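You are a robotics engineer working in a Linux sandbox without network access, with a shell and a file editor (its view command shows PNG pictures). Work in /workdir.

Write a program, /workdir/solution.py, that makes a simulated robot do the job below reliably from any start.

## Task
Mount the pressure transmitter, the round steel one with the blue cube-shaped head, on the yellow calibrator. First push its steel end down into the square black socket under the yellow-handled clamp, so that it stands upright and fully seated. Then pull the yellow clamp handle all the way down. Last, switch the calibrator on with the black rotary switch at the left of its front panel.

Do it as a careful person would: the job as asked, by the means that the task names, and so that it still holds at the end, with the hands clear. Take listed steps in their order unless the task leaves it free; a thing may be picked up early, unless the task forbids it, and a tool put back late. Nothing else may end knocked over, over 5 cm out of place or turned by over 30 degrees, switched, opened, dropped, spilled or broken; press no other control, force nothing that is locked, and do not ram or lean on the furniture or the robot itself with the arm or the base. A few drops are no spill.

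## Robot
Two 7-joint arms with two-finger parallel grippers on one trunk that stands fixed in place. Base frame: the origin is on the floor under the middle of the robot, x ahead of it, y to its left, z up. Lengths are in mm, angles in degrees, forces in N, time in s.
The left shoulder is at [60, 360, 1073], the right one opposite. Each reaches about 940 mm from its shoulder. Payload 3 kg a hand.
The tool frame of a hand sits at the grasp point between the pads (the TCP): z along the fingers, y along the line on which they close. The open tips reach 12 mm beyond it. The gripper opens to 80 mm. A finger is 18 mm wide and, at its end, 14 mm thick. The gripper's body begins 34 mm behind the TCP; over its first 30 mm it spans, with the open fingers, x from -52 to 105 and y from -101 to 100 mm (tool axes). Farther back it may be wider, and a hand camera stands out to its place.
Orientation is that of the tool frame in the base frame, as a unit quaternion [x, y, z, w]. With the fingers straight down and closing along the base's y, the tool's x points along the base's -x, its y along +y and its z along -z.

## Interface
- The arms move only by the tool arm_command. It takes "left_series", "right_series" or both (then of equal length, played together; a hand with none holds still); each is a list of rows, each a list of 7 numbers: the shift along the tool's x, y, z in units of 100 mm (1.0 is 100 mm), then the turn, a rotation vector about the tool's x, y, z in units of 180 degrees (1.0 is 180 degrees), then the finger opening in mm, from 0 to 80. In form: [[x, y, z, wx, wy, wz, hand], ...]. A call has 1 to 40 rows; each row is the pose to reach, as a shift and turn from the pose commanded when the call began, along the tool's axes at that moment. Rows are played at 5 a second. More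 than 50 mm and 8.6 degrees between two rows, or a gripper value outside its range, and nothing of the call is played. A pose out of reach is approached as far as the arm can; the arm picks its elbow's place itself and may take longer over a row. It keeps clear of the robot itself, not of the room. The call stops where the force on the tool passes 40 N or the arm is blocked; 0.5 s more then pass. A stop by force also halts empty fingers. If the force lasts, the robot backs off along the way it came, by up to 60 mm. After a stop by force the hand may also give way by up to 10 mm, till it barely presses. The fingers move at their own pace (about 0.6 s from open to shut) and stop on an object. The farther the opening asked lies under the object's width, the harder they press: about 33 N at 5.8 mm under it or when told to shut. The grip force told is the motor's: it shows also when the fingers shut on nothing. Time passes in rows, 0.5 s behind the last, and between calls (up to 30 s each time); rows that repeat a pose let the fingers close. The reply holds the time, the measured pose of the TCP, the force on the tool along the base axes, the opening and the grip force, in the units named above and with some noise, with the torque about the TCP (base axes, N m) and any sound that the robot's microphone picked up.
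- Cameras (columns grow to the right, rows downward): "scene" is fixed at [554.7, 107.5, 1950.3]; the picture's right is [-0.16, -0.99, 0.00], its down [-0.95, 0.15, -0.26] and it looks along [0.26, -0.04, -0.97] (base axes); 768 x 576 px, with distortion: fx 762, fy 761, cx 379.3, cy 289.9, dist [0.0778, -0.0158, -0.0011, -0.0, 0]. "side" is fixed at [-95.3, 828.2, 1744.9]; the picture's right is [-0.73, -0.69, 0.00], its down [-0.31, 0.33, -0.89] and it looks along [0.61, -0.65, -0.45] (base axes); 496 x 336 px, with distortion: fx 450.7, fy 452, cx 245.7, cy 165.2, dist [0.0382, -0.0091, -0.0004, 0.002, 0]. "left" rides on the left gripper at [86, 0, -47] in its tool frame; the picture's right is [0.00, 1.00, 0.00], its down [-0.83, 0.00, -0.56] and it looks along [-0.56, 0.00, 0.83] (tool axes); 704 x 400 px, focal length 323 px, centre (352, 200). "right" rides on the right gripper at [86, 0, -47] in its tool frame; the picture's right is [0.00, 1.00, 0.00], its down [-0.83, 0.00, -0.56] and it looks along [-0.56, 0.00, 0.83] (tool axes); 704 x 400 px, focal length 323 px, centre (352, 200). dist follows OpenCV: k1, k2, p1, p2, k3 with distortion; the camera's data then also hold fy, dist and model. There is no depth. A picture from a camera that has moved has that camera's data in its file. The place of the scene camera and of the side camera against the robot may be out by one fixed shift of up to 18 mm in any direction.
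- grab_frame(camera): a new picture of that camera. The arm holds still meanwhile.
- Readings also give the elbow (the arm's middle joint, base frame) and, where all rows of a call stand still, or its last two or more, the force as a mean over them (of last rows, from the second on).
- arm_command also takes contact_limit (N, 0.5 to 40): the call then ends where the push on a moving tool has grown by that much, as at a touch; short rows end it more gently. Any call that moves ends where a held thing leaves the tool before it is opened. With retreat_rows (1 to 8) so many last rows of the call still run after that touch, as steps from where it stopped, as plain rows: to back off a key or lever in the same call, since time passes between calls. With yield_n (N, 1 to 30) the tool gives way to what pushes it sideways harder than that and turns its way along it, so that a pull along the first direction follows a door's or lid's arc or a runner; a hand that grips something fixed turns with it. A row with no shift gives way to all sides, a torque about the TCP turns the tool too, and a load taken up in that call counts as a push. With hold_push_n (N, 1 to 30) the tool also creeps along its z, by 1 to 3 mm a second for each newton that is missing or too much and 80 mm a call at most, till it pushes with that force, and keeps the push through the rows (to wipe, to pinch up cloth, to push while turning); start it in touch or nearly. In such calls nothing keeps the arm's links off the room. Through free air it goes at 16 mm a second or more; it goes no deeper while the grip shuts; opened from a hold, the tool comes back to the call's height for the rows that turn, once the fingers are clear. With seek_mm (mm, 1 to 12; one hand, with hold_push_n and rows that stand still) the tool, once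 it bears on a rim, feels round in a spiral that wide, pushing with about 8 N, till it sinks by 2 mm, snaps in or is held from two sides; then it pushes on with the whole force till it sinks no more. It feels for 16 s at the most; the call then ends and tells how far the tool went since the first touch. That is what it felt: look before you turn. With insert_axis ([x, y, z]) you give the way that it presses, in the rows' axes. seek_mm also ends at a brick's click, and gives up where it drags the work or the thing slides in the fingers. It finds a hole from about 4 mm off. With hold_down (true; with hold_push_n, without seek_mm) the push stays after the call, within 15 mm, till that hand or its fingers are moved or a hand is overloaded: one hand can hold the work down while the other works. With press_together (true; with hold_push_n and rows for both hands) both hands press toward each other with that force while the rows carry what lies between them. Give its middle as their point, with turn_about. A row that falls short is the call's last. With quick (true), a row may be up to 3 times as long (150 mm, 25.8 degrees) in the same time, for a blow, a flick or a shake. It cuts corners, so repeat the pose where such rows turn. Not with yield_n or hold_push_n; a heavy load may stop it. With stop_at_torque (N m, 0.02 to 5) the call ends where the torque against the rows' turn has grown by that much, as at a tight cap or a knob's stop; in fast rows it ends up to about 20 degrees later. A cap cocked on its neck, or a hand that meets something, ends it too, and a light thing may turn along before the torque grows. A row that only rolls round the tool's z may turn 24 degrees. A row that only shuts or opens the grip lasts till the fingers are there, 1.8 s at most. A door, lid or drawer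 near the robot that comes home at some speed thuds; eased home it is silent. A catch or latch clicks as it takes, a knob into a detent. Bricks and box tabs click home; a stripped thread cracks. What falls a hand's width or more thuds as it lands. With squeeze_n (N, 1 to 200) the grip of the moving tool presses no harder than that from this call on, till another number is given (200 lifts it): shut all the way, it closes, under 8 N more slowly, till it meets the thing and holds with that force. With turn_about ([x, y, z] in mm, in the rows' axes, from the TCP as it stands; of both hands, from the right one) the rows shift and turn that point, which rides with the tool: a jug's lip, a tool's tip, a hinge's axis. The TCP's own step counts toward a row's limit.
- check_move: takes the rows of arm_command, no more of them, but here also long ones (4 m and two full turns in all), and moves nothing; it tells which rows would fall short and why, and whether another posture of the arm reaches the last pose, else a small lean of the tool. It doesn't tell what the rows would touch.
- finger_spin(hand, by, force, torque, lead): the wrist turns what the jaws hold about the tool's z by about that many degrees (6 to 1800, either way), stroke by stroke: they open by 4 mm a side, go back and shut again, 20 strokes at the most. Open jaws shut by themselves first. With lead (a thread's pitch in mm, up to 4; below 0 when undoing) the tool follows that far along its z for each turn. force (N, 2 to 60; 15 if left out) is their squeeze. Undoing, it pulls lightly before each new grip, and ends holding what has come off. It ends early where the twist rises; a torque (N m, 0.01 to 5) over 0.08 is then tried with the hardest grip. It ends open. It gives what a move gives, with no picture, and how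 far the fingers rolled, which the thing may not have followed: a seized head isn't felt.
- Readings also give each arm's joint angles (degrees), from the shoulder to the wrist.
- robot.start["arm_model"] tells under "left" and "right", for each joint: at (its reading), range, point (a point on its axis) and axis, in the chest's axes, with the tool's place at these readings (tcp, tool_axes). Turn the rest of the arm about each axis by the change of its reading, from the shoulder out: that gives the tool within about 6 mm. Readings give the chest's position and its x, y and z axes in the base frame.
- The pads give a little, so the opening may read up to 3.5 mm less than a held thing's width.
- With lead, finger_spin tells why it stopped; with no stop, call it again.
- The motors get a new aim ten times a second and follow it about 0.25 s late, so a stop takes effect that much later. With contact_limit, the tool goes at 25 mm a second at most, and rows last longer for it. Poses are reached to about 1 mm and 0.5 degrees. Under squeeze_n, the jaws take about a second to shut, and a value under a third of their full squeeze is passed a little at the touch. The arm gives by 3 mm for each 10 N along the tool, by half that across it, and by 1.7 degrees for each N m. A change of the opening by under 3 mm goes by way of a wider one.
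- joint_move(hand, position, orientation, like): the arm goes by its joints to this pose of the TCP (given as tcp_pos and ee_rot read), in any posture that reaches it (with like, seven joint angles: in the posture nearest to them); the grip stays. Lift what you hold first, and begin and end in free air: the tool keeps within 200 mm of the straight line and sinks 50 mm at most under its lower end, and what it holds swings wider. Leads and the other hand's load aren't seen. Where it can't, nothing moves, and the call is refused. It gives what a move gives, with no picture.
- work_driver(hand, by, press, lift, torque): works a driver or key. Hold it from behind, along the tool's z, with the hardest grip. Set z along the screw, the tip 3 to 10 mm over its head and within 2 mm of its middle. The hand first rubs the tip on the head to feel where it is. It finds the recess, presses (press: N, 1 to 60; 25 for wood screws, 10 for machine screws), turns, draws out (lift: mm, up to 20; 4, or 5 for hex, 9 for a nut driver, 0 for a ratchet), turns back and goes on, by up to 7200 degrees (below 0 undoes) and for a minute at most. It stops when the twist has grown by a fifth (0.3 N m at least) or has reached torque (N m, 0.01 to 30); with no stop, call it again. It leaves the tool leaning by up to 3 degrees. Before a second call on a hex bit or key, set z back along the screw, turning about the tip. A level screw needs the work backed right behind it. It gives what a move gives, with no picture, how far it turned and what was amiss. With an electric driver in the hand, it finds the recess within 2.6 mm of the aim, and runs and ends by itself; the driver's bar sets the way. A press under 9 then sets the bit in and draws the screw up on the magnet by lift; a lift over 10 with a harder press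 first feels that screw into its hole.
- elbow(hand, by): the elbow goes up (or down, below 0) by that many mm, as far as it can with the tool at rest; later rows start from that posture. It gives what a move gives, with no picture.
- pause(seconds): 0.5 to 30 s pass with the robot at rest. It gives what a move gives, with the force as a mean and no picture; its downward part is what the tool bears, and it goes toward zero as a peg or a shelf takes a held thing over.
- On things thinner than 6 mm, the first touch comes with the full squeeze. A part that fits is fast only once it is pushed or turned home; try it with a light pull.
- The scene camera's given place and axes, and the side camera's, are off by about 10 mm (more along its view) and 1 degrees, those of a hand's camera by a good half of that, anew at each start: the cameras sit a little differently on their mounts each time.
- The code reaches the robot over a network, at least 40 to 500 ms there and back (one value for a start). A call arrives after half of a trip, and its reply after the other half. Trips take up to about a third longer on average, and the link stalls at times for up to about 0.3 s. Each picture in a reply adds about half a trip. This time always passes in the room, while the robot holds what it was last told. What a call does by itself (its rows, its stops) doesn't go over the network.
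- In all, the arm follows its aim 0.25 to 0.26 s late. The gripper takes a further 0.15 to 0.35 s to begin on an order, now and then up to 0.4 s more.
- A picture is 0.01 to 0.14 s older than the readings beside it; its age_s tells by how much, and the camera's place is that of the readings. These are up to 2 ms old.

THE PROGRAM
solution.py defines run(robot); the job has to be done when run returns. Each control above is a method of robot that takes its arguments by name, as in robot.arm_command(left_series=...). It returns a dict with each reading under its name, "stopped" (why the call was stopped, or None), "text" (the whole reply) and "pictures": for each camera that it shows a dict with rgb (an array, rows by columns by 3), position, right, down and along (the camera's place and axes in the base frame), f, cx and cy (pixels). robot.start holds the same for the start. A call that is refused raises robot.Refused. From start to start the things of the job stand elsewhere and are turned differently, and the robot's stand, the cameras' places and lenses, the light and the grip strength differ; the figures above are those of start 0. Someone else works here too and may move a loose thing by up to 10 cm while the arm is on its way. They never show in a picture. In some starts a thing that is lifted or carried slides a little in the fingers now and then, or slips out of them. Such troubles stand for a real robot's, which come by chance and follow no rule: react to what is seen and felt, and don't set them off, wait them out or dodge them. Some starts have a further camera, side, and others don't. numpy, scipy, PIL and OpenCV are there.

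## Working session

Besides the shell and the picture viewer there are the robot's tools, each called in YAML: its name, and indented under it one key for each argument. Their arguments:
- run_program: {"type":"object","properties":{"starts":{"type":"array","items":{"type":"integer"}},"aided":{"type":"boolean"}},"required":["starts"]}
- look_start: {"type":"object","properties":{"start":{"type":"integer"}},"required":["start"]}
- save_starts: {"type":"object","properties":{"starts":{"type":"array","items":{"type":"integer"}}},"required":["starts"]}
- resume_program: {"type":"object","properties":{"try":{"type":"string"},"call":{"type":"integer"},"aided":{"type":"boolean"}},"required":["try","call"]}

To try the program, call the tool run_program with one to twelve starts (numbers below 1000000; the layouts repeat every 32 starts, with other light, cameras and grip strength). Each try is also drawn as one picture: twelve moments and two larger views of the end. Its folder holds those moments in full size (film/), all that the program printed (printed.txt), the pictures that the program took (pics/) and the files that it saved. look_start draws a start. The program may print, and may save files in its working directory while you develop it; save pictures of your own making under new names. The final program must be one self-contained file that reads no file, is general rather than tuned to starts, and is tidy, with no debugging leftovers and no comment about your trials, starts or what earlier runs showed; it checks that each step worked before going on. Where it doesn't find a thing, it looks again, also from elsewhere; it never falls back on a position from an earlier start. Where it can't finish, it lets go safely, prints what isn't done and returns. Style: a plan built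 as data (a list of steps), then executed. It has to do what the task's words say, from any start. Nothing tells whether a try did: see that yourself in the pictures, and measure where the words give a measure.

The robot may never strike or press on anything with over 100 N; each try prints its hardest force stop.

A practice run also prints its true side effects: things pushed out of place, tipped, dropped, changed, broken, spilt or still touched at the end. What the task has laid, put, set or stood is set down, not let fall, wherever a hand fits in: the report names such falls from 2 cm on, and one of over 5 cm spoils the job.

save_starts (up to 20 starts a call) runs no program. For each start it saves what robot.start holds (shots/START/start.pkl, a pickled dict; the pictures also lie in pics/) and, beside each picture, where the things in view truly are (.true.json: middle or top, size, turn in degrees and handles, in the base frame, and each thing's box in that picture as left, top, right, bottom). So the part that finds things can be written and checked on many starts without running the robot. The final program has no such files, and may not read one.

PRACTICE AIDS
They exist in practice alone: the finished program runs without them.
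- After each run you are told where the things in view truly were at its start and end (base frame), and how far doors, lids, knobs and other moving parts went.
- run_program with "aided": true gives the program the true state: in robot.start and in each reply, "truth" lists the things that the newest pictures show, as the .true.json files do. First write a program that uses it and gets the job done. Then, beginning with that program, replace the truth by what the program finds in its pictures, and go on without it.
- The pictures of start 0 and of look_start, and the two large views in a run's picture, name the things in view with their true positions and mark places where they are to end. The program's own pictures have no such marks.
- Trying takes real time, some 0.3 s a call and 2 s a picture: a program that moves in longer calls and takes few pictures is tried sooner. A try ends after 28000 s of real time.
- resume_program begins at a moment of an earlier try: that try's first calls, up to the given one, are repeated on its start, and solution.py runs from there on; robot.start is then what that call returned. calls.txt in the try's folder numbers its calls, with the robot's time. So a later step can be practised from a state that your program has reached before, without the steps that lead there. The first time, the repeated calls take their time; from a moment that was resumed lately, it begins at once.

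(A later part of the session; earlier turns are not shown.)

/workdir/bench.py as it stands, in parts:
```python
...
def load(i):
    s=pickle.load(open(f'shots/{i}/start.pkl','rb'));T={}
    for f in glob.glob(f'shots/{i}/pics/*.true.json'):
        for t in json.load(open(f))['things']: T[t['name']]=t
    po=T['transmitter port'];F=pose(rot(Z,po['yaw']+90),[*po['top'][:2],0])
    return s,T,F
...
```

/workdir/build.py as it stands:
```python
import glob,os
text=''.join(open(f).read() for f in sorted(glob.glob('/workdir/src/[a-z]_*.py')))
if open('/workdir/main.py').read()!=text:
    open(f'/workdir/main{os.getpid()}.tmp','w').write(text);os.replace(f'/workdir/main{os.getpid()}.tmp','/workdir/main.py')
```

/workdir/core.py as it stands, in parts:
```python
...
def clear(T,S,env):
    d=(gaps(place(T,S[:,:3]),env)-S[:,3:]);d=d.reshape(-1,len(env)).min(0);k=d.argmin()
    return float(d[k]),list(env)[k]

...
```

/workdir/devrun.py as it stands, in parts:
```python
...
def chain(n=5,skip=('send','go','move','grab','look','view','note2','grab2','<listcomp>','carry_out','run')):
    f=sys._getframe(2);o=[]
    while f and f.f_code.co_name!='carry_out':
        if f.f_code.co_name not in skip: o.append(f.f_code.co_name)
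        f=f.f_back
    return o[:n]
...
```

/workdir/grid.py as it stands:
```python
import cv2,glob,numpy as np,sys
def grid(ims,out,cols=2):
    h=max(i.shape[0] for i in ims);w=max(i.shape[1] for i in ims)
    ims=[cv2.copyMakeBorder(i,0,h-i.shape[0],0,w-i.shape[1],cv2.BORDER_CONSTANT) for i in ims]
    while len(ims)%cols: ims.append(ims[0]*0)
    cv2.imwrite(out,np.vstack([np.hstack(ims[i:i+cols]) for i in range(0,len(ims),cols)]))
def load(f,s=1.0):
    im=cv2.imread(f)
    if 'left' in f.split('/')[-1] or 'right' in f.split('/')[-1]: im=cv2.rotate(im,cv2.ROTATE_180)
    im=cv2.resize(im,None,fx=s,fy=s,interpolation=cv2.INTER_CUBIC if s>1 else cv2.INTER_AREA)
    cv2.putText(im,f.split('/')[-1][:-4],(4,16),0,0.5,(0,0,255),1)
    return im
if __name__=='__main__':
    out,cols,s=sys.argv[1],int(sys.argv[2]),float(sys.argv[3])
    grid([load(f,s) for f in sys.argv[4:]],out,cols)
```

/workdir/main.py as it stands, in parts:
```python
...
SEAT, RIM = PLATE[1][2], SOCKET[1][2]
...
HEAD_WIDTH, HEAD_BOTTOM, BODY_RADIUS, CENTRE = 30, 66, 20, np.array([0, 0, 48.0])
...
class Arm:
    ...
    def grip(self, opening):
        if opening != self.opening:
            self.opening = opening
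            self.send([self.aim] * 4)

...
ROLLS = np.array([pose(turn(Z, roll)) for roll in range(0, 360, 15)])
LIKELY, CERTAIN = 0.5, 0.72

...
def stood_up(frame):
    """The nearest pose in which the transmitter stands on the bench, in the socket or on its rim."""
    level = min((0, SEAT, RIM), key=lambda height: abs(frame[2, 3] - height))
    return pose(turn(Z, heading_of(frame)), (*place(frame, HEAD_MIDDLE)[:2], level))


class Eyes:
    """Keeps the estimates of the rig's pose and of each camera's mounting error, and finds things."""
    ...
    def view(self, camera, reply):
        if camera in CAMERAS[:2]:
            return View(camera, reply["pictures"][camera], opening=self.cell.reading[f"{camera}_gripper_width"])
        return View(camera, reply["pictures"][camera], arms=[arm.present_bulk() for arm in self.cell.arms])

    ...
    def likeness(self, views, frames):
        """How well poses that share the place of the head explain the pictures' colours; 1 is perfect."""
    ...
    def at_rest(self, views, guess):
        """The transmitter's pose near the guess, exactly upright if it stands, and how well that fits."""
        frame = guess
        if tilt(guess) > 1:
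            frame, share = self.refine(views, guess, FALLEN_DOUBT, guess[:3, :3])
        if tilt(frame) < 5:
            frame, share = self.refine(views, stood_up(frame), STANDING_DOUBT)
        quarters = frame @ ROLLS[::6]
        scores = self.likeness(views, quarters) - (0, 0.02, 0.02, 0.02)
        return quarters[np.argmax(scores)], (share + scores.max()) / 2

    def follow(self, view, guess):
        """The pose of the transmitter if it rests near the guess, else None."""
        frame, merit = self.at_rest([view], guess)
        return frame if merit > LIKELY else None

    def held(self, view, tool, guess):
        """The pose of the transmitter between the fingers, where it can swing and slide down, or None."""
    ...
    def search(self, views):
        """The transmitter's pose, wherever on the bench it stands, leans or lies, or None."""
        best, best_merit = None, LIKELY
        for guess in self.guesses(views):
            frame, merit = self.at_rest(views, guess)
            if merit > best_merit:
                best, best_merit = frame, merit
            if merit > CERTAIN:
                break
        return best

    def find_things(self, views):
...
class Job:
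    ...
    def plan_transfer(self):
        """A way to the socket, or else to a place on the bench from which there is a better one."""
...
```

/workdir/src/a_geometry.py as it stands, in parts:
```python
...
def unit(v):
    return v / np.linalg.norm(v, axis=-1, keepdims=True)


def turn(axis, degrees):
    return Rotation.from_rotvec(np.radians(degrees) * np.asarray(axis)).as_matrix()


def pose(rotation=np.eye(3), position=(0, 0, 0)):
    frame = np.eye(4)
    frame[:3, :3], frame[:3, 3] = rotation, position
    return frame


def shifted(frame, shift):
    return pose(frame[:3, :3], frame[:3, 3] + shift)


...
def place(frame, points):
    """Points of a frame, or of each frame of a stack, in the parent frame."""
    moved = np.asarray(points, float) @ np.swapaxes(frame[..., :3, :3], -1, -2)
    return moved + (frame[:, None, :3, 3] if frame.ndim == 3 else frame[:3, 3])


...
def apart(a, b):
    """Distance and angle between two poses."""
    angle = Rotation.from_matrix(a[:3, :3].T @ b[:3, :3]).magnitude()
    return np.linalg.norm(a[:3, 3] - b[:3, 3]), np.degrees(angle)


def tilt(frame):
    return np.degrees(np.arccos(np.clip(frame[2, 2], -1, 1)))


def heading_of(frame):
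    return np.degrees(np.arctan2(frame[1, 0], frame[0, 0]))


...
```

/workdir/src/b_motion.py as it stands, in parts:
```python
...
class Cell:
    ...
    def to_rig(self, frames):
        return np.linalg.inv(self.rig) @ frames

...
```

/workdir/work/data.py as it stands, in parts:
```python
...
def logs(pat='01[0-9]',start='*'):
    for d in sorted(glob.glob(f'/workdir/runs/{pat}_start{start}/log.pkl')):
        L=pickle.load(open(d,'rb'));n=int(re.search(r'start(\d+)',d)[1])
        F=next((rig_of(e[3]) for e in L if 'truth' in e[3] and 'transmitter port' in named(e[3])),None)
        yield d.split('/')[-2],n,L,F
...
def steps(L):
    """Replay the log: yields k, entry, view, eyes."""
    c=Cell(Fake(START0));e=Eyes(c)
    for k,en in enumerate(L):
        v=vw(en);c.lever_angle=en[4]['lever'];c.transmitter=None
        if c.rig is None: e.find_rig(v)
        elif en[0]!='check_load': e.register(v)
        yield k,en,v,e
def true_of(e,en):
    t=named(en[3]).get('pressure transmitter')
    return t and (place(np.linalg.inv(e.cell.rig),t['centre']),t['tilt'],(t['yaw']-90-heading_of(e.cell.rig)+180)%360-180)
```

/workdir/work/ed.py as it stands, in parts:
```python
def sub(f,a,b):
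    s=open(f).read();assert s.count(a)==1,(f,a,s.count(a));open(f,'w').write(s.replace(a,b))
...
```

View /workdir/work/a.png

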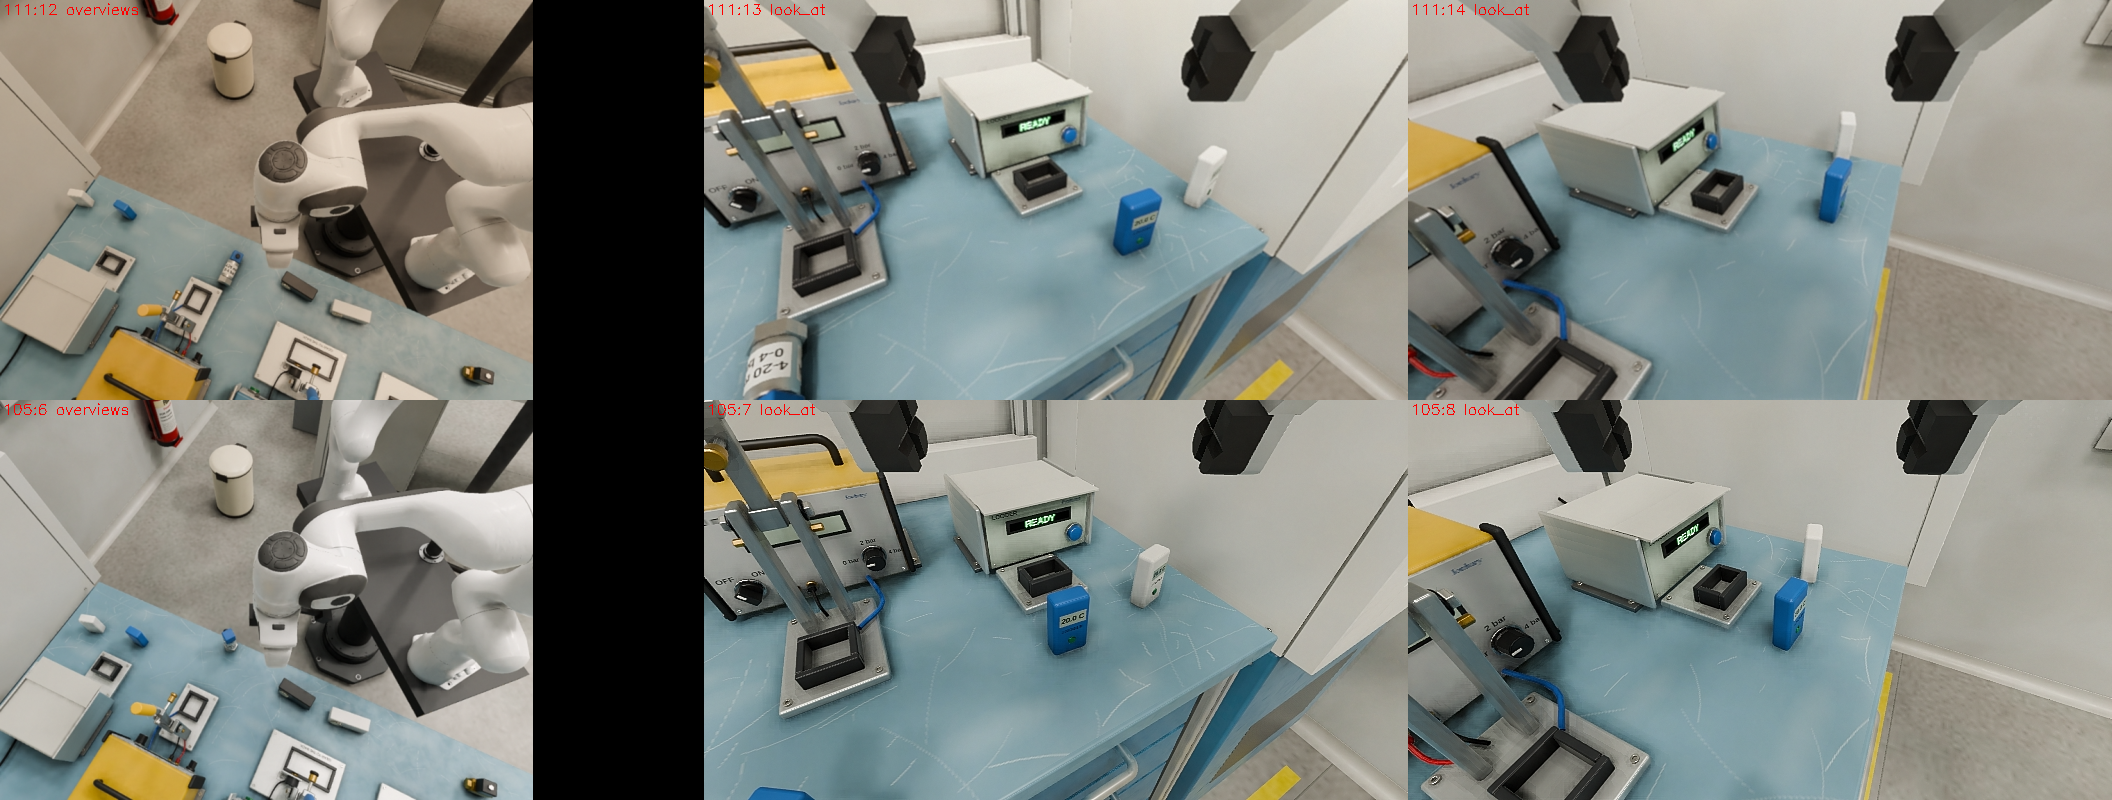

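```bash
cd /workdir && cat > work/h2.py <<'EOF'
from data import *
refine=Eyes.refine;SH=[]
def rf(e,*a,**k):
    o=refine(e,*a,**k);SH.append(round(float(o[1]),2));return o
Eyes.refine=rf
at_rest=Eyes.at_rest;M=[]
def ar(e,*a):
    o=at_rest(e,*a);M.append(round(float(o[1]),2));return o
Eyes.at_rest=ar
rnd=np.random.default_rng(1)
for name,n,L,F in logs(sys.argv[1],sys.argv[2] if len(sys.argv)>2 else '*'):
    H=[];Fo=[]
    for k,en,v,e in steps(L):
        t=true_of(e,en)
        if not t or not v.fingers: continue
        c,tl,yaw=t;side=0 if en[1]=='left' else 1;load=en[4]['load'][side]
        tool=e.cell.to_rig(v.given@np.linalg.inv(CAMERA))
        SH.clear();M.clear()
        if load is not None and en[2][en[1]+'_gripper_width']>24:
            f=e.held(v,tool,tool@load)
            H.append(f'{k}:'+('NONE' if f is None else f'{np.linalg.norm(place(f,48*Z)-c):.1f}/{tilt(f)-tl:.0f}')+f'{SH}')
        elif tl<3 and en[0] not in('look_at',):
            g=pose(turn(Z,yaw+rnd.normal(0,3)),c-48*Z+np.r_[rnd.normal(0,1.5,2),0]);g=stood_up(g)
            f=e.follow(v,g)
            o=f'{k}{en[0][:4]}:'+('NONE' if f is None else f'{np.linalg.norm(place(f,48*Z)-c):.1f}/{(heading_of(f)-yaw+180)%360-180:.0f}')+f' s{SH[-1]} m{M[-1]}'
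            f=e.follow(v,shifted(g,35*turn(Z,rnd.uniform(0,360))[:,0]))
            o+=f' (off {M[-1]}'+('' if f is None else f' e{np.linalg.norm(place(f,48*Z)-c):.0f}')+')'
            Fo.append(o)
    print(n,'H',' '.join(H));print('    F',' | '.join(Fo),flush=True)
EOF
export OMP_NUM_THREADS=1; (python work/h2.py 016 > work/o1.txt 2>&1 & python work/h2.py 015 > work/o2.txt 2>&1; wait); cat work/o1.txt work/o2.txt
```

```text
100 H 8:2.2/0[0.79, 0.79, 0.79] 14:2.2/0[0.78, 0.8, 0.46] 15:1.8/0[0.81, 0.81, 0.45] 16:2.1/0[0.81, 0.81, 0.46] 17:2.1/1[0.73, 0.74, 0.38]
    F 6pick:0.5/-1 s0.86 m0.9 (off 0.09) | 7pick:1.9/180 s0.75 m0.87 (off -0.01) | 12pick:1.2/-90 s0.88 m0.85 (off 0.5 e10) | 13pick:1.1/179 s0.78 m0.79 (off 0.76 e1) | 18rele:1.8/0 s0.82 m0.85 (off 0.02)
101 H 8:0.6/0[0.8, 0.8, 0.8] 16:1.6/0[0.96, 0.97, 0.97] 17:1.6/1[0.87, 0.88, 0.88] 18:1.4/1[0.9, 0.88, 0.88] 19:1.9/1[0.9, 0.9, 0.92] 20:1.8/-1[0.89, 0.88, 0.89] 21:1.0/-2[0.94, 0.92, 0.92] 25:1.7/1[0.7, 0.69, 0.7] 26:1.6/1[0.81, 0.82, 0.82] 27:1.0/-1[0.81, 0.81, 0.81] 28:1.9/-1[0.86, 0.86, 0.86]
    F 6pick:1.4/0 s0.85 m0.89 (off 0.5) | 7pick:1.1/-9 s0.62 m0.79 (off 0.0) | 22rele:1.4/-1 s0.73 m0.85 (off -0.05) | 23pick:2.9/0 s0.57 m0.62 (off -0.07) | 24pick:2.1/-1 s0.57 m0.71 (off 0.0) | 29rele:2.5/-1 s0.9 m0.92 (off 0.0)
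102 H 8:1.4/0[0.7, 0.7, 0.51] 14:2.0/1[0.77, 0.78, 0.77] 15:1.7/0[0.76, 0.77, 0.76] 16:2.1/0[0.73, 0.72, 0.73] 17:2.0/0[0.89, 0.67, 0.89]
    F 6pick:2.7/-1 s0.71 m0.7 (off -0.04) | 7pick:2.6/179 s0.68 m0.75 (off 0.07) | 12pick:3.2/-2 s0.73 m0.81 (off 0.62 e29) | 13pick:2.5/178 s0.55 m0.69 (off 0.1) | 18rele:1.8/90 s0.93 m0.94 (off 0.53 e30)
103 H 8:1.7/-0[0.82, 0.82, 0.82] 9:2.0/-0[0.82, 0.82, 0.44] 18:1.0/1[1.0, 1.0, 1.0] 19:0.7/0[1.0, 1.0, 1.0] 20:1.1/-1[1.0, 0.98, 0.98] 21:0.9/-1[1.0, 0.98, 0.98] 22:0.2/-1[1.0, 0.98, 0.98] 23:1.1/-1[0.98, 0.98, 0.98] 24:0.8/-1[1.0, 0.98, 0.96] 28:1.9/1[0.72, 0.72, 0.72] 29:1.7/0[0.85, 0.85, 0.85] 30:1.7/0[0.83, 0.83, 0.83] 31:1.8/1[0.78, 0.79, 0.49]
    F 6pick:2.2/3 s0.73 m0.87 (off -0.01) | 7pick:1.7/2 s0.6 m0.8 (off -0.01) | 25rele:0.7/1 s0.76 m0.79 (off 0.08) | 26pick:2.0/-0 s0.64 m0.62 (off -0.0) | 27pick:1.5/180 s0.67 m0.69 (off 0.52 e21) | 32rele:1.5/-89 s0.84 m0.89 (off -0.02)
104 H 8:0.6/0[0.78, 0.78, 0.78]
    F 6pick:2.3/0 s0.73 m0.86 (off 0.0) | 7pick:1.2/-0 s0.67 m0.78 (off -0.01)
107 H 8:1.4/0[0.78, 0.77, 0.77]
    F 6pick:1.7/-0 s0.89 m0.86 (off -0.02) | 7pick:1.9/-0 s0.9 m0.91 (off -0.03)
108 H 8:1.1/0[0.82, 0.82, 0.44] 14:1.2/0[0.8, 0.8, 0.81] 15:1.0/1[0.49, 0.82, 0.81] 33:2.2/1[0.79, 0.79, 0.79] 34:0.9/0[0.88, 0.85, 0.85] 35:2.0/0[0.87, 0.87, 0.82] 36:1.8/0[0.88, 0.88, 0.88] 37:1.4/0[0.86, 0.86, 0.88] 38:1.7/0[0.87, 0.87, 0.87]
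    F 6pick:1.2/-89 s0.72 m0.8 (off -0.03) | 7pick:1.4/1 s0.67 m0.76 (off 0.77 e1) | 12pick:1.3/-90 s0.7 m0.85 (off 0.85 e1) | 13pick:1.1/-90 s0.73 m0.84 (off 0.02) | 39rele:1.8/0 s0.8 m0.91 (off -0.02)
110 H 8:2.6/0[0.73, 0.73, 0.73] 14:1.8/0[0.77, 0.77, 0.77] 15:1.8/0[0.9, 0.9, 0.9] 16:2.5/0[0.83, 0.83, 0.83] 17:1.7/0[0.89, 0.88, 0.88] 18:2.4/0[0.89, 0.89, 0.89] 19:2.1/0[0.83, 0.83, 0.83]
    F 6pick:1.8/3 s0.77 m0.91 (off 0.0) | 7pick:1.5/2 s0.68 m0.87 (off 0.58 e20) | 12pick:2.1/1 s0.85 m0.85 (off 0.8 e2) | 13pick:1.9/1 s0.72 m0.83 (off 0.42) | 20rele:2.5/-0 s0.87 m0.9 (off 0.16)
111 H 8:1.1/0[0.62, 0.62, 0.32]
    F 6pick:1.4/91 s0.75 m0.79 (off -0.05) | 7pick:1.2/2 s0.65 m0.75 (off -0.01)
113 H 8:1.9/1[0.76, 0.75, 0.75]
    F 6pick:2.7/-1 s0.62 m0.74 (off 0.34) | 7pick:2.5/0 s0.5 m0.58 (off -0.05) | 18pick:1.4/-0 s0.74 m0.74 (off 0.08) | 28pick:1.2/1 s0.74 m0.76 (off -0.04) | 38pick:1.3/0 s0.71 m0.76 (off 0.75 e2) | 48pick:1.3/1 s0.69 m0.74 (off 0.36) | 67pick:1.0/1 s0.8 m0.82 (off -0.0) | 77pick:1.3/1 s0.69 m0.75 (off 0.71 e18) | 87pick:1.1/1 s0.72 m0.76 (off -0.04) | 97pick:1.2/1 s0.69 m0.76 (off 0.05) | 107pick:1.2/1 s0.71 m0.76 (off 0.05)
114 H 8:2.0/0[0.64, 0.63, 0.35] 14:1.1/1[0.84, 0.83, 0.83] 15:1.1/1[0.84, 0.83, 0.83] 16:1.9/0[0.75, 0.76, 0.41] 17:1.9/0[0.73, 0.73, 0.4] 18:2.1/0[0.8, 0.79, 0.52]
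    F 6pick:2.9/-0 s0.62 m0.78 (off -0.05) | 7pick:2.4/-6 s0.47 m0.66 (off 0.47) | 19rele:2.6/-1 s0.81 m0.87 (off -0.0)
115 H 8:2.1/0[0.78, 0.78, 0.79]
    F 6pick:2.3/2 s0.76 m0.83 (off 0.27) | 7pick:2.4/2 s0.71 m0.72 (off -0.01)
104 H 8:1.3/-0[0.75, 0.76, 0.75] 9:0.6/1[0.87, 0.88, 0.87] 10:1.3/0[0.89, 0.89, 0.89] 11:1.0/0[0.9, 0.9, 0.9]
    F 6pick:3.1/-3 s0.65 m0.8 (off 0.01) | 7pick:2.6/-1 s0.65 m0.82 (off -0.02) | 12rele:2.6/-1 s0.93 m0.94 (off 0.86 e1) | 13pull:NONE s0.0 m0.0 (off 0.0) | 14view:2.3/1 s0.76 m0.82 (off 0.02) | 17swit:NONE s0.0 m0.0 (off 0.23) | 18swit:NONE s0.0 m0.0 (off 0.0) | 19view:NONE s0.0 m0.0 (off 0.0) | 21view:1.0/3 s0.74 m1.09 (off -0.01) | 22view:0.8/2 s0.76 m1.09 (off -0.01) | 23view:1.2/1 s0.84 m1.13 (off -0.04)
105 H 11:1.9/0[0.8, 0.8, 0.81] 17:2.1/1[1.0, 1.0, 1.0] 18:0.7/-1[1.0, 1.0, 1.0] 19:0.8/-1[1.0, 1.0, 1.0] 20:0.9/-1[1.0, 1.0, 1.0]
    F 9pick:1.6/-1 s0.64 m0.67 (off 0.5 e5) | 10pick:1.5/179 s0.74 m0.81 (off 0.73 e1) | 21rele:1.2/-90 s0.84 m0.9 (off -0.07) | 22pull:0.8/1 s0.75 m0.81 (off 0.04) | 23view:1.7/2 s0.77 m0.77 (off 0.05) | 24swit:NONE s0.0 m0.0 (off 0.0) | 25swit:NONE s0.0 m0.0 (off 0.0) | 26view:NONE s0.0 m0.0 (off 0.0) | 28view:2.0/1 s0.87 m1.04 (off -0.02) | 29view:2.3/1 s0.84 m1.03 (off -0.01) | 30view:2.3/2 s0.85 m1.04 (off 0.02)
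106 H 8:1.5/1[0.73, 0.74, 0.74] 17:1.7/0[0.73, 0.73, 0.73] 18:2.1/0[0.8, 0.8, 0.8] 19:1.9/0[0.8, 0.8, 0.8] 20:1.9/1[0.79, 0.79, 0.49]
    F 6pick:2.1/-0 s0.6 m0.72 (off -0.03) | 7pick:1.9/-0 s0.59 m0.75 (off 0.52 e31) | 15pick:2.6/1 s0.69 m0.66 (off 0.2) | 16pick:2.1/-0 s0.65 m0.69 (off 0.02) | 21rele:1.7/0 s0.87 m0.95 (off 0.29) | 22pull:0.8/-178 s0.62 m0.75 (off -0.07) | 23view:2.0/0 s0.83 m0.87 (off -0.01) | 24swit:NONE s0.0 m0.0 (off 0.0) | 25swit:NONE s0.0 m0.0 (off 0.0) | 26view:NONE s0.0 m0.0 (off 0.0) | 28view:2.0/1 s0.79 m1.12 (off -0.01) | 29view:2.1/2 s0.79 m1.11 (off 0.0) | 30view:2.0/2 s0.78 m1.1 (off 0.03)
107 H 8:1.5/0[0.79, 0.8, 0.81] 9:0.6/0[0.81, 0.82, 0.81] 10:1.1/0[0.83, 0.84, 0.84] 11:0.9/0[0.82, 0.82, 0.82] 12:1.2/1[0.84, 0.83, 0.43]
    F 6pick:2.3/-0 s0.9 m0.89 (off 0.84 e1) | 7pick:2.2/0 s0.87 m0.9 (off 0.86 e2) | 13rele:3.0/0 s0.86 m0.94 (off 0.02) | 14pull:NONE s0.0 m0.0 (off -0.14) | 15view:2.9/-2 s0.82 m0.86 (off -0.01) | 18swit:NONE s0.0 m0.0 (off 0.0) | 19swit:NONE s0.0 m0.0 (off 0.0) | 20view:NONE s0.0 m0.0 (off 0.0) | 22view:1.7/2 s0.81 m1.1 (off -0.0) | 23view:1.3/1 s0.81 m1.1 (off 0.05) | 24view:1.5/2 s0.79 m1.08 (off 0.01)
108 H 8:0.7/1[0.8, 0.8, 0.42] 9:0.4/0[0.82, 0.82, 0.82] 10:1.0/-1[0.81, 0.81, 0.81] 11:0.4/0[0.79, 0.79, 0.54]
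    F 6pick:1.6/-89 s0.76 m0.83 (off 0.51 e26) | 7pick:1.5/1 s0.64 m0.75 (off 0.01) | 12rele:2.2/-86 s0.73 m0.8 (off 0.01) | 13pull:2.3/-1 s0.54 m0.7 (off 0.03) | 14view:2.1/89 s0.82 m0.81 (off 0.01) | 15swit:1.9/1 s1.0 m0.55 (off -0.0) | 16swit:NONE s0.0 m0.0 (off 0.0) | 17view:1.9/-2 s1.0 m0.55 (off 0.0) | 19view:2.4/88 s0.82 m1.04 (off 0.05) | 20view:2.3/89 s0.84 m1.03 (off 0.0) | 21view:2.4/89 s0.82 m1.03 (off -0.01)
109 H 11:1.4/0[0.77, 0.79, 0.49] 12:0.7/-0[0.84, 0.84, 0.84] 13:0.6/1[0.82, 0.83, 0.83] 14:0.7/0[0.76, 0.76, 0.77] 18:0.5/1[0.69, 0.69, 0.33] 19:0.9/0[0.77, 0.77, 0.77] 20:0.3/0[0.76, 0.77, 0.46] 21:1.0/0[0.75, 0.75, 0.49]
    F 9pick:2.3/-91 s0.68 m0.82 (off -0.02) | 10pick:2.0/-91 s0.72 m0.81 (off 0.01) | 15rele:1.7/0 s0.77 m0.81 (off 0.25) | 16pick:1.1/-0 s0.74 m0.81 (off -0.04) | 17pick:1.5/-9 s0.58 m0.69 (off 0.41) | 22rele:1.0/-0 s0.83 m0.86 (off -0.02) | 23pull:NONE s0.0 m0.0 (off 0.0) | 24view:NONE s0.76 m0.44 (off -0.07) | 27swit:NONE s0.0 m0.0 (off 0.21) | 28swit:NONE s0.0 m0.0 (off 0.0) | 29view:NONE s0.0 m0.0 (off 0.22) | 31view:1.4/2 s0.79 m0.99 (off 0.0) | 32view:2.0/1 s0.79 m0.97 (off -0.03) | 33view:2.1/2 s0.81 m0.99 (off 0.11)
110 H 8:2.4/0[0.71, 0.71, 0.71] 9:2.4/0[0.88, 0.88, 0.88] 10:1.7/-0[0.82, 0.82, 0.82] 11:1.8/0[0.87, 0.87, 0.87] 12:2.1/-0[0.87, 0.87, 0.87] 13:2.2/0[0.89, 0.89, 0.89] 14:2.2/0[0.81, 0.8, 0.8]
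    F 6pick:2.0/3 s0.74 m0.9 (off 0.44) | 7pick:1.6/2 s0.7 m0.9 (off -0.04) | 15rele:1.9/0 s0.84 m0.9 (off 0.03) | 16pull:0.6/-180 s0.64 m0.74 (off -0.05) | 17view:1.9/1 s0.78 m0.81 (off -0.01) | 18swit:NONE s0.0 m0.0 (off 0.0) | 19swit:NONE s0.0 m0.0 (off 0.0) | 20view:NONE s0.0 m0.0 (off 0.0) | 22view:1.9/1 s0.81 m1.15 (off -0.02) | 23view:2.1/2 s0.82 m1.14 (off 0.01) | 24view:2.3/1 s0.8 m1.14 (off -0.02)
111 H 11:1.9/0[0.52, 0.52, 0.33] 12:1.8/1[0.79, 0.79, 0.79] 13:2.2/0[0.81, 0.81, 0.47]
    F 9pick:2.1/0 s0.75 m0.78 (off -0.04) | 10pick:1.3/-0 s0.67 m0.77 (off 0.53 e27) | 14rele:2.0/-0 s0.91 m0.89 (off 0.82 e1) | 15pull:0.4/1 s0.56 m0.72 (off -0.0) | 16view:2.2/0 s0.78 m0.76 (off -0.03) | 17swit:NONE s0.0 m0.0 (off 0.0) | 18swit:NONE s0.0 m0.0 (off 0.0) | 19view:NONE s0.0 m-0.0 (off 0.17) | 21view:2.2/2 s0.82 m1.0 (off 0.01) | 22view:2.0/2 s0.77 m0.98 (off 0.0) | 23view:2.2/0 s0.8 m0.99 (off 0.01)
112 H 
    F 6pick:2.1/2 s0.59 m0.7 (off 0.11) | 7pick:1.8/1 s0.68 m0.77 (off -0.01)
113 H 8:1.5/1[0.66, 0.7, 0.34] 9:1.4/1[0.66, 0.67, 0.66] 10:2.1/-1[0.71, 0.71, 0.71] 11:1.9/-1[0.7, 0.7, 0.7] 12:2.0/0[0.68, 0.68, 0.5]
    F 6pick:2.0/-1 s0.7 m0.79 (off 0.03) | 7pick:1.9/-0 s0.61 m0.65 (off -0.02) | 13rele:2.0/-0 s0.84 m0.93 (off 0.38) | 14pull:NONE s0.0 m0.0 (off 0.0) | 15view:1.2/-1 s0.69 m0.73 (off -0.02) | 16swit:NONE s0.0 m0.0 (off 0.0) | 17swit:NONE s0.0 m0.0 (off 0.0) | 18view:NONE s0.0 m0.0 (off 0.15) | 20view:1.9/-3 s0.74 m1.08 (off -0.04) | 21view:2.1/-2 s0.69 m1.05 (off 0.01) | 22view:1.9/-4 s0.72 m1.06 (off -0.01)
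114 H 8:2.5/-0[0.63, 0.63, 0.4] 9:2.1/-1[0.7, 0.69, 0.69] 10:2.2/0[0.72, 0.72, 0.72] 11:1.8/0[0.66, 0.69, 0.42]
    F 6pick:2.9/1 s0.67 m0.7 (off -0.04) | 7pick:2.1/1 s0.58 m0.68 (off -0.04) | 12rele:1.7/-1 s0.76 m0.9 (off -0.01) | 13pull:2.0/179 s0.46 m0.65 (off -0.09) | 14view:3.1/-1 s0.77 m0.85 (off 0.03) | 15swit:NONE s0.0 m0.0 (off 0.08) | 16swit:NONE s0.0 m0.0 (off 0.0) | 17view:NONE s0.0 m0.0 (off 0.0) | 19view:2.5/4 s0.71 m1.03 (off 0.02) | 20view:2.8/6 s0.71 m1.03 (off 0.05) | 21view:2.7/5 s0.71 m1.03 (off 0.0)
115 H 8:1.5/-0[0.76, 0.76, 0.75] 9:1.5/-0[0.84, 0.84, 0.32] 10:1.9/-0[0.85, 0.85, 0.44] 11:2.2/-0[0.82, 0.82, 0.82] 12:1.4/0[0.79, 0.79, 0.79] 13:2.0/0[0.81, 0.63, 0.63]
    F 6pick:1.9/2 s0.8 m0.85 (off 0.52 e24) | 7pick:2.3/2 s0.73 m0.72 (off 0.39) | 14rele:2.3/-0 s0.85 m0.91 (off 0.04) | 15pull:0.7/89 s0.64 m0.74 (off -0.1) | 16view:1.1/1 s0.78 m0.78 (off -0.01) | 17swit:NONE s0.0 m0.0 (off 0.0) | 18swit:NONE s0.0 m0.0 (off 0.0) | 19view:NONE s0.0 m0.0 (off 0.0) | 21view:1.8/1 s0.69 m0.99 (off -0.02) | 22view:1.9/0 s0.65 m0.97 (off -0.01) | 23view:2.2/2 s0.7 m1.01 (off 0.29)
```

```bash
cd /workdir && cat work/ed.py && PYTHONPATH=work python - <<'EOF'
from ed import *
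sub(D,'''        quarters = frame @ ROLLS[::6]
        scores = self.likeness(views, quarters) - (0, 0.02, 0.02, 0.02)
        return quarters[np.argmax(scores)], (share + scores.max()) / 2

    def follow(self, view, guess):
        """The pose of the transmitter if it rests near the guess, else None."""
        frame, merit = self.at_rest([view], guess)
        return frame if merit > LIKELY else None
''','''        return frame, (share + self.likeness(views, frame @ QUARTERS).max()) / 2

    def follow(self, view, guess):
        """The pose of the transmitter if it rests near the guess, else None; one picture tells depth least well."""
        away = unit((guess - self.cell.to_rig(view.given))[:3, 3] * (1, 1, 0))
        fits = [self.at_rest([view], shifted(guess, depth * away)) for depth in (0, -18, 18, -36, 36)]
        frame, merit = max(fits, key=lambda found: found[1] + 0.05 * (found is fits[0]))
        return frame if merit > LIKELY else None
''')
sub(D,'''            if merit > CERTAIN:
                break
        return best
''','''            if merit > CERTAIN:
                break
        return None if best is None else best @ QUARTERS[np.argmax(self.likeness(views, best @ QUARTERS))]
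''')
sub(D,'''LIKELY, CERTAIN''','''QUARTERS = ROLLS[::6]
LIKELY, CERTAIN''')
EOF
cat > work/h3.py <<'EOF'
from data import *
import time
at_rest=Eyes.at_rest;M=[]
def ar(e,*a):
    o=at_rest(e,*a);M.append(round(float(o[1]),2));return o
Eyes.at_rest=ar
rnd=np.random.default_rng(1);T=[];bad=0;tot=0;got=0
for name,n,L,F in logs(sys.argv[1],sys.argv[2] if len(sys.argv)>2 else '*'):
    Fo=[];cnt=0
    for k,en,v,e in steps(L):
        t=true_of(e,en)
        if not t or not v.fingers or en[0] not in('pick_up','release') or t[1]>3 or cnt>5: continue
        c,tl,yaw=t;cnt+=1
        g=pose(turn(Z,yaw+rnd.normal(0,3)),c-48*Z+np.r_[rnd.normal(0,1.5,2),0]);g=stood_up(g)
        M.clear();t0=time.time();f=e.follow(v,g);T.append(time.time()-t0)
        o=f'{k}:'+('NONE' if f is None else f'{np.linalg.norm(place(f,48*Z)-c):.1f}/{(heading_of(f)-yaw+180)%360-180:.0f}')+f' {max(M)}'
        if en[0]=='pick_up':
          for _ in range(4):
            g2=shifted(g,rnd.uniform(12,50)*turn(Z,rnd.uniform(0,360))[:,0]);M.clear();f=e.follow(v,g2);tot+=1
            if f is not None:
                err=np.linalg.norm(place(f,48*Z)-c);sh=apart(f,g2)[0];got+=err<6
                if err>6: o+=f' (WRONG e{err:.0f} shift {sh:.0f} m{max(M)})';bad+=sh<7
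        Fo.append(o)
    print(n,' | '.join(Fo),flush=True)
print(np.mean(T),tot,got,bad)
EOF
export OMP_NUM_THREADS=1; python -c "import build"; (python work/h3.py 016 > work/o1.txt 2>&1 & python work/h3.py 015 > work/o2.txt 2>&1; wait); cat work/o1.txt work/o2.txt
```

```text
def sub(f,a,b):
    s=open(f).read();assert s.count(a)==1,(f,a,s.count(a));open(f,'w').write(s.replace(a,b))
def between(f,a,b,new):
    s=open(f).read();assert s.count(a)==1,(f,a,s.count(a));i=s.index(a);j=s.index(b,i);open(f,'w').write(s[:i]+new+s[j:])
A,B,C,D,E=[f'/workdir/src/{n}.py' for n in('a_geometry','b_motion','c_sight','d_eyes','e_job')]
100 6:0.5/-1 0.91 | 7:1.9/-0 0.88 | 12:1.2/-0 0.86 | 13:1.1/-1 0.81 | 18:1.8/0 0.85
101 6:1.4/0 0.9 | 7:0.7/0 0.93 | 22:1.4/-1 0.86 | 23:2.7/0 0.63 | 24:2.1/-1 0.71 | 29:2.6/-1 0.95
102 6:2.8/-1 0.7 | 7:2.6/-2 0.76 | 12:3.2/-2 0.82 | 13:2.4/-3 0.73 | 18:1.8/0 0.95
103 6:2.2/3 0.87 | 7:1.7/3 0.81 | 25:0.6/1 0.79 | 26:2.0/0 0.63 | 27:1.5/-1 0.7 | 32:1.5/1 0.91
104 6:2.3/-0 0.84 | 7:1.7/6 0.73
107 6:1.9/-0 0.91 | 7:1.9/-0 0.91
108 6:1.2/1 0.83 | 7:1.3/1 0.77 | 12:1.3/-0 0.85 | 13:1.1/-0 0.85 | 39:1.9/-0 0.92
110 6:1.8/3 0.92 | 7:1.5/2 0.88 | 12:2.1/1 0.86 | 13:1.9/1 0.85 | 20:2.4/0 0.91
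111 6:1.4/-2 0.79 | 7:1.2/-6 0.66 (WRONG e12 shift 12 m0.67)
113 6:2.8/-1 0.74 | 7:2.4/1 0.6 | 18:1.4/-0 0.73 (WRONG e17 shift 9 m0.74) | 28:1.3/1 0.78 | 38:1.3/0 0.77 | 48:1.3/-1 0.74
114 6:2.9/0 0.78 | 7:2.2/0 0.73 | 19:2.6/-1 0.88
115 6:2.3/2 0.84 | 7:2.4/2 0.72
0.24352799143110002 160 99 0
104 6:3.1/-3 0.82 | 7:2.6/-2 0.82 | 12:3.2/7 0.92
105 9:1.6/-1 0.68 | 10:1.5/-1 0.82 | 21:1.2/0 0.9
106 6:2.1/-0 0.74 | 7:1.9/-0 0.76 | 15:2.5/1 0.66 | 16:2.1/-0 0.69 | 21:1.7/-0 0.96
107 6:2.1/0 0.91 | 7:2.2/0 0.91 | 13:3.1/0 0.96
108 6:1.5/1 0.83 | 7:1.5/1 0.76 | 12:1.8/0 0.89
109 9:2.3/-1 0.84 | 10:2.0/-0 0.83 | 15:1.7/0 0.81 | 16:1.1/-0 0.82 | 17:0.7/1 0.78 | 22:1.0/-0 0.87
110 6:2.0/3 0.91 | 7:1.6/2 0.9 | 15:1.9/-0 0.91
111 9:2.0/0 0.78 | 10:1.3/-0 0.77 | 14:1.9/-0 0.89
112 6:2.2/2 0.71 | 7:1.8/2 0.78
113 6:2.1/-1 0.79 | 7:1.9/-1 0.67 | 13:1.9/-0 0.93
114 6:2.9/1 0.7 | 7:2.1/1 0.68 | 12:1.7/-1 0.91
115 6:1.9/2 0.85 | 7:2.3/2 0.72 | 14:2.4/-0 0.91
0.2345922887325287 112 69 0
```

```bash
cd /workdir && cat bench.py plantest.py | head -70; python - <<'EOF'
import json,glob
for t in json.load(open(glob.glob('/workdir/shots/0/pics/*scene.true.json')[0]))['things'] if isinstance(json.load(open(glob.glob('/workdir/shots/0/pics/*scene.true.json')[0])),dict) else json.load(open(glob.glob('/workdir/shots/0/pics/*scene.true.json')[0])): print(str(t)[:200])
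EOF
```

```text
import pickle,numpy as np,cv2,json,glob
from lib import *
from grid import grid
def load(i):
    s=pickle.load(open(f'shots/{i}/start.pkl','rb'));T={}
    for f in glob.glob(f'shots/{i}/pics/*.true.json'):
        for t in json.load(open(f))['things']: T[t['name']]=t
    po=T['transmitter port'];F=pose(rot(Z,po['yaw']+90),[*po['top'][:2],0])
    return s,T,F
def project(p,X):
    R=np.array([p['right'],p['down'],p['along']]).T
    q=(X-p['position'])@R;x=q[...,0]/q[...,2];y=q[...,1]/q[...,2]
    if 'dist' in p:
        k1,k2,p1,p2,k3=p['dist'];r2=x*x+y*y;g=1+k1*r2+k2*r2*r2+k3*r2**3
        x,y=x*g+2*p1*x*y+p2*(r2+2*x*x),y*g+p1*(r2+2*y*y)+2*p2*x*y
    return np.stack([x*p['f']+p['cx']-.5,y*p.get('fy',p['f'])+p['cy']-.5],-1)
def top(p,F,z,s=1.2,ur=(420,-260),vr=(800,-560),step=50):
    a=np.arange(vr[0],vr[1],-1/s);b=np.arange(ur[0],ur[1],-1/s)
    X=np.zeros((len(b),len(a),3));X[...,0]=b[:,None];X[...,1]=a;X[...,2]=z
    m=project(p,X@F[:3,:3].T+F[:3,3]).astype(np.float32)
    im=cv2.remap(p['rgb'][...,::-1].copy(),m[...,0],m[...,1],cv2.INTER_CUBIC);ov=im.copy()
    for t in range(-600,900,step):
        x=int((vr[0]-t)*s);cv2.line(ov,(x,0),(x,2000),(0,255,0),1);cv2.putText(im,str(t),(x,12),0,0.4,(0,0,255),1)
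        y=int((ur[0]-t)*s);cv2.line(ov,(0,y),(3000,y),(0,255,0),1);cv2.putText(im,str(t),(0,y),0,0.4,(0,0,255),1)
    return cv2.addWeighted(im,.75,ov,.25,0)
if __name__=='__main__':
    s,T,F=load(14);s2,T2,F2=load(6)
    a=top(s['pictures']['scene'],F,850)
    for i in range(32):
        _,T,Fi=load(i);c=np.linalg.inv(Fi)@np.r_[T['pressure transmitter']['centre'],1]
        x,y=int((800-c[1])*1.2),int((420-c[0])*1.2);g=np.radians(T['pressure transmitter']['yaw']-90-T['transmitter port']['yaw']-90)
        cv2.circle(a,(x,y),5,(0,0,255),-1);cv2.line(a,(x,y),(int(x-25*np.sin(g)),int(y-25*np.cos(g))),(0,0,255),2);cv2.putText(a,str(i),(x+6,y+14),0,0.45,(0,0,0),1)
        sh=[(np.linalg.inv(Fi)@[60,yy,1073,1])[:2].round() for yy in(360,-360)]
        print(i,c[:2].round(),round((np.degrees(g)+180)%360-180),'shoulders',*sh)
    grid([a,top(s2['pictures']['scene'],F2,990)],'work/a.png',1)
import build,sys,time,pickle,types
from main import *
from bench import load
np.set_printoptions(suppress=True,precision=0,linewidth=200)
def tbox(t,Fi,F):
    c=place(Fi,t['centre']);R=Fi[:3,:3]@turn(Z,t['yaw']);h=np.abs(R)@np.array(t['size'])/2;return (c-h,c+h)
def cell_of(i):
    s,T,F=load(i);F[2,3]=850;Fi=np.linalg.inv(F)
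    c=Cell(types.SimpleNamespace(start=s));c.rig=F
    t=T['pressure transmitter'];c.transmitter=Fi@pose(turn(Z,t['yaw']-90),np.array(t['centre'])-48*Z)
    import json,glob
    seen={}
    for f in glob.glob(f'shots/{i}/pics/*.true.json'):
        for t in json.load(open(f))['things']:
            if t['name'] in('data logger','meter register'): seen[tuple(t['centre'])]=t
    c.clutter=[tbox(t,Fi,F) for t in seen.values()]
    for a in c.arms: s[a.side+'_joint angles']=[-15,-35,0,105,0,105,0]
    return c
def show(ch):
    if ch is None: return None
    p=ch.stroke.poses[0]
    return f"{ch.arm.side} sc {ch.score:.0f} gap {ch.stroke.gap:.0f} cost {ch.stroke.cost:.1f}"
def hp(T): return np.array([np.degrees(np.arctan2(-T[0,1],T[1,1])),np.degrees(np.arcsin(-T[2,0]))])
if __name__=='__main__':
  for i in map(int,sys.argv[1:]) if sys.argv[1:] else range(32):
    c=cell_of(i);t0=time.time();B=c.obstacles(transmitter=False)
    ch=choose(c.arms,lambda a:transfer_strokes(a,c.transmitter,seats(),B),B);tag=''
    if ch is None:
        g=stopovers(c.arms,B);ch=choose(c.arms,lambda a:transfer_strokes(a,c.transmitter,g,B),B);tag=f'STAGE {len(g)}'
    d=ch and ch.stroke.detail
    print(i,tag,show(ch),ch and (hp(d.grip),hp(ch.stroke.poses[0]),hp(d.goal@d.grip),d.goal[:3,3],len(d.carry),round(d.carry[0][2,3])),'%.1fs'%(time.time()-t0),end=' | ')
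    print(flush=True);continue
    c.transmitter=pose(np.eye(3),SEAT*Z);t0=time.time();B=c.obstacles(lever=False)
    ch=choose(c.arms,clamp_strokes(B),B);print('clamp',show(ch),'%.1fs'%(time.time()-t0),end=' | ')
    c.lever=LEVER_DOWN;B=c.obstacles();t0=time.time()
{'name': 'pressure transmitter', 'centre': [811.0, 102.0, 898.0], 'size': [40.0, 40.0, 96.0], 'yaw': -108.0, 'tilt': 0, 'foot_top_z': [850.0, 946.0], 'box': [342, 306, 369, 346]}
{'name': 'transmitter port', 'top': [898.0, 92.0, 862.0], 'size': [41.0, 49.0], 'yaw': -45.0}
{'name': 'transmitter clamp', 'centre': [948.0, 141.0, 1100.0], 'handles': [[952.0, 145.0, 1184.0]], 'moves': 'turns', 'axis': [-0.71, 0.71, 0.0], 'pivot': [948.0, 141.0, 1003.0], 'now': 85.0, 'shut_o
{'name': 'loop calibrator power switch', 'centre': [936.0, 236.0, 895.0], 'handles': [[932.0, 232.0, 895.0]], 'moves': 'turns', 'axis': [0.71, 0.71, 0.0], 'pivot': [944.0, 244.0, 895.0], 'now': -0.0, 
```

```bash
cd /workdir && cat > work/pt.py <<'EOF'
from data import *
import time,types,json,copy
from bench import load
import main
np.set_printoptions(suppress=True,precision=0,linewidth=200)
def tbox(t,Fi):
    c=place(Fi,t['centre']);R=Fi[:3,:3]@turn(Z,t['yaw']);h=np.abs(R)@np.array(t['size'])/2+4;return ((*(c-h)[:2],0),(*(c+h)[:2],max((c+h)[2],60)))
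def job_of(i):
    s,T,F=load(i);F[2,3]=850;Fi=np.linalg.inv(F)
    j=Job(types.SimpleNamespace(start=s));c=j.cell;c.rig=F
    t=T['pressure transmitter'];c.transmitter=Fi@pose(turn(Z,t['yaw']-90),np.array(t['centre'])-48*Z)
    seen={}
    for f in glob.glob(f'shots/{i}/pics/*.true.json'):
        for t in json.load(open(f))['things']:
            if t['name'] in('data logger','meter register'): seen[tuple(t['centre'])]=t
    c.clutter=[tbox(t,Fi) for t in seen.values()]
    for a in c.arms: s[a.side+'_joint angles']=[-15,-35,0,105,0,105,0]
    j.arm=min(c.arms,key=lambda arm: np.linalg.norm(arm.chain.shoulder - c.rig[:3, 3]))
    j.rest=lambda a:None
    j.employ=lambda a:setattr(j,'arm',a)
    return j
def hp(T): return np.array([np.degrees(np.arctan2(-T[0,1],T[1,1])),np.degrees(np.arcsin(-T[2,0]))])
def solve(j,depth=4):
    out=[];c=j.cell
    for _ in range(depth):
        t0=time.time()
        try: ch=j.plan_transfer()
        except Trouble: out.append(f'NO WAY {time.time()-t0:.0f}s');return out,False
        d=ch.stroke.detail;seat=d.goal[2,3]==SEAT
        out.append(f"{ch.arm.side[0]} sc {ch.score:.0f} gap {ch.stroke.gap:.0f} cost {ch.stroke.cost:.0f} grip p{np.degrees(np.arccos(-d.grip[2,2])):.0f} h{d.grip[2,3]:.0f} -> "+('SEAT' if seat else f'{place(d.goal,CENTRE)} t{tilt(d.goal):.0f}')+f' {time.time()-t0:.0f}s')
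        if seat: return out,True
        c.transmitter=d.goal
    return out,False
if __name__=='__main__':
  for i in map(int,sys.argv[1:]):
    j=job_of(i);p=j.cell.transmitter[:2,3];out,ok=solve(j);print(i,p,' | '.join(out),'' if ok else 'FAIL',flush=True)
EOF
export OMP_NUM_THREADS=1; (python work/pt.py $(seq 0 15) > work/o1.txt 2>&1 & python work/pt.py $(seq 16 31) > work/o2.txt 2>&1; wait); cat work/o1.txt work/o2.txt
```

```text
0 [-54.  69.] l sc 32 gap 17 cost 6 grip p62 h84 -> SEAT 2s 
1 [-172.  110.] l sc 33 gap 16 cost 4 grip p55 h84 -> SEAT 2s 
2 [-98.  19.] l sc 28 gap 8 cost 2 grip p42 h84 -> SEAT 2s 
3 [-202.   76.] l sc 31 gap 16 cost 5 grip p55 h84 -> SEAT 2s 
4 [-204.  204.] r sc 33 gap 14 cost 1 grip p48 h84 -> SEAT 6s 
5 [-34.  78.] r sc 35 gap 17 cost 2 grip p55 h84 -> SEAT 2s 
6 [-100.  -53.] l sc 32 gap 17 cost 6 grip p62 h84 -> SEAT 2s 
7 [ -4. -69.] l sc 27 gap 17 cost 9 grip p55 h84 -> SEAT 2s 
8 [-48.  86.] r sc 35 gap 17 cost 2 grip p55 h84 -> SEAT 2s 
9 [-199.    8.] l sc 31 gap 14 cost 3 grip p48 h84 -> SEAT 2s 
10 [-105.  102.] l sc 24 gap 16 cost 4 grip p55 h84 -> SEAT 2s 
11 [-42. -80.] r sc 35 gap 17 cost 2 grip p55 h84 -> SEAT 2s 
12 [ 43. 115.] r sc 31 gap 16 cost 4 grip p55 h84 -> SEAT 2s 
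13 [  73. -154.] r sc 9 gap 8 cost 22 grip p0 h88 -> [-150.    0.   48.] t0 3s | r sc 32 gap 17 cost 2 grip p55 h84 -> SEAT 2s 
14 [ 41. 177.] l sc 31 gap 15 cost 5 grip p62 h84 -> SEAT 2s 
15 [-100.   60.] l sc 34 gap 17 cost 3 grip p55 h84 -> SEAT 2s 
16 [-87. -76.] l sc 21 gap 17 cost 15 grip p62 h84 -> SEAT 2s 
17 [-71.  11.] l sc 32 gap 16 cost 5 grip p55 h84 -> SEAT 2s 
18 [-200.   -2.] l sc 27 gap 8 cost 2 grip p42 h84 -> SEAT 2s 
19 [  8. -70.] l sc 30 gap 17 cost 9 grip p55 h84 -> SEAT 2s 
20 [ 11. 152.] r sc 30 gap 14 cost 6 grip p48 h84 -> SEAT 3s 
21 [-135.   95.] l sc 36 gap 17 cost 3 grip p55 h84 -> SEAT 2s 
22 [-69. 332.] l sc 34 gap 14 cost 2 grip p48 h84 -> SEAT 3s 
23 [-190.  141.] l sc 29 gap 14 cost 5 grip p48 h84 -> SEAT 2s 
24 [-44.  91.] r sc 28 gap 16 cost 8 grip p55 h84 -> SEAT 2s 
25 [-81.  95.] r sc 34 gap 14 cost 2 grip p48 h84 -> SEAT 2s 
26 [-43. 185.] l sc 30 gap 14 cost 5 grip p48 h84 -> SEAT 3s 
27 [  23. -172.] r sc 23 gap 15 cost 10 grip p62 h84 -> SEAT 2s 
28 [-129.  -29.] l sc 29 gap 17 cost 3 grip p55 h84 -> SEAT 2s 
29 [ -70. -118.] r sc 35 gap 17 cost 4 grip p55 h84 -> SEAT 2s 
30 [-196. -132.] l sc 34 gap 14 cost 3 grip p48 h84 -> SEAT 2s 
31 [ -70. -198.] r sc 35 gap 17 cost 3 grip p55 h84 -> SEAT 2s 
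```

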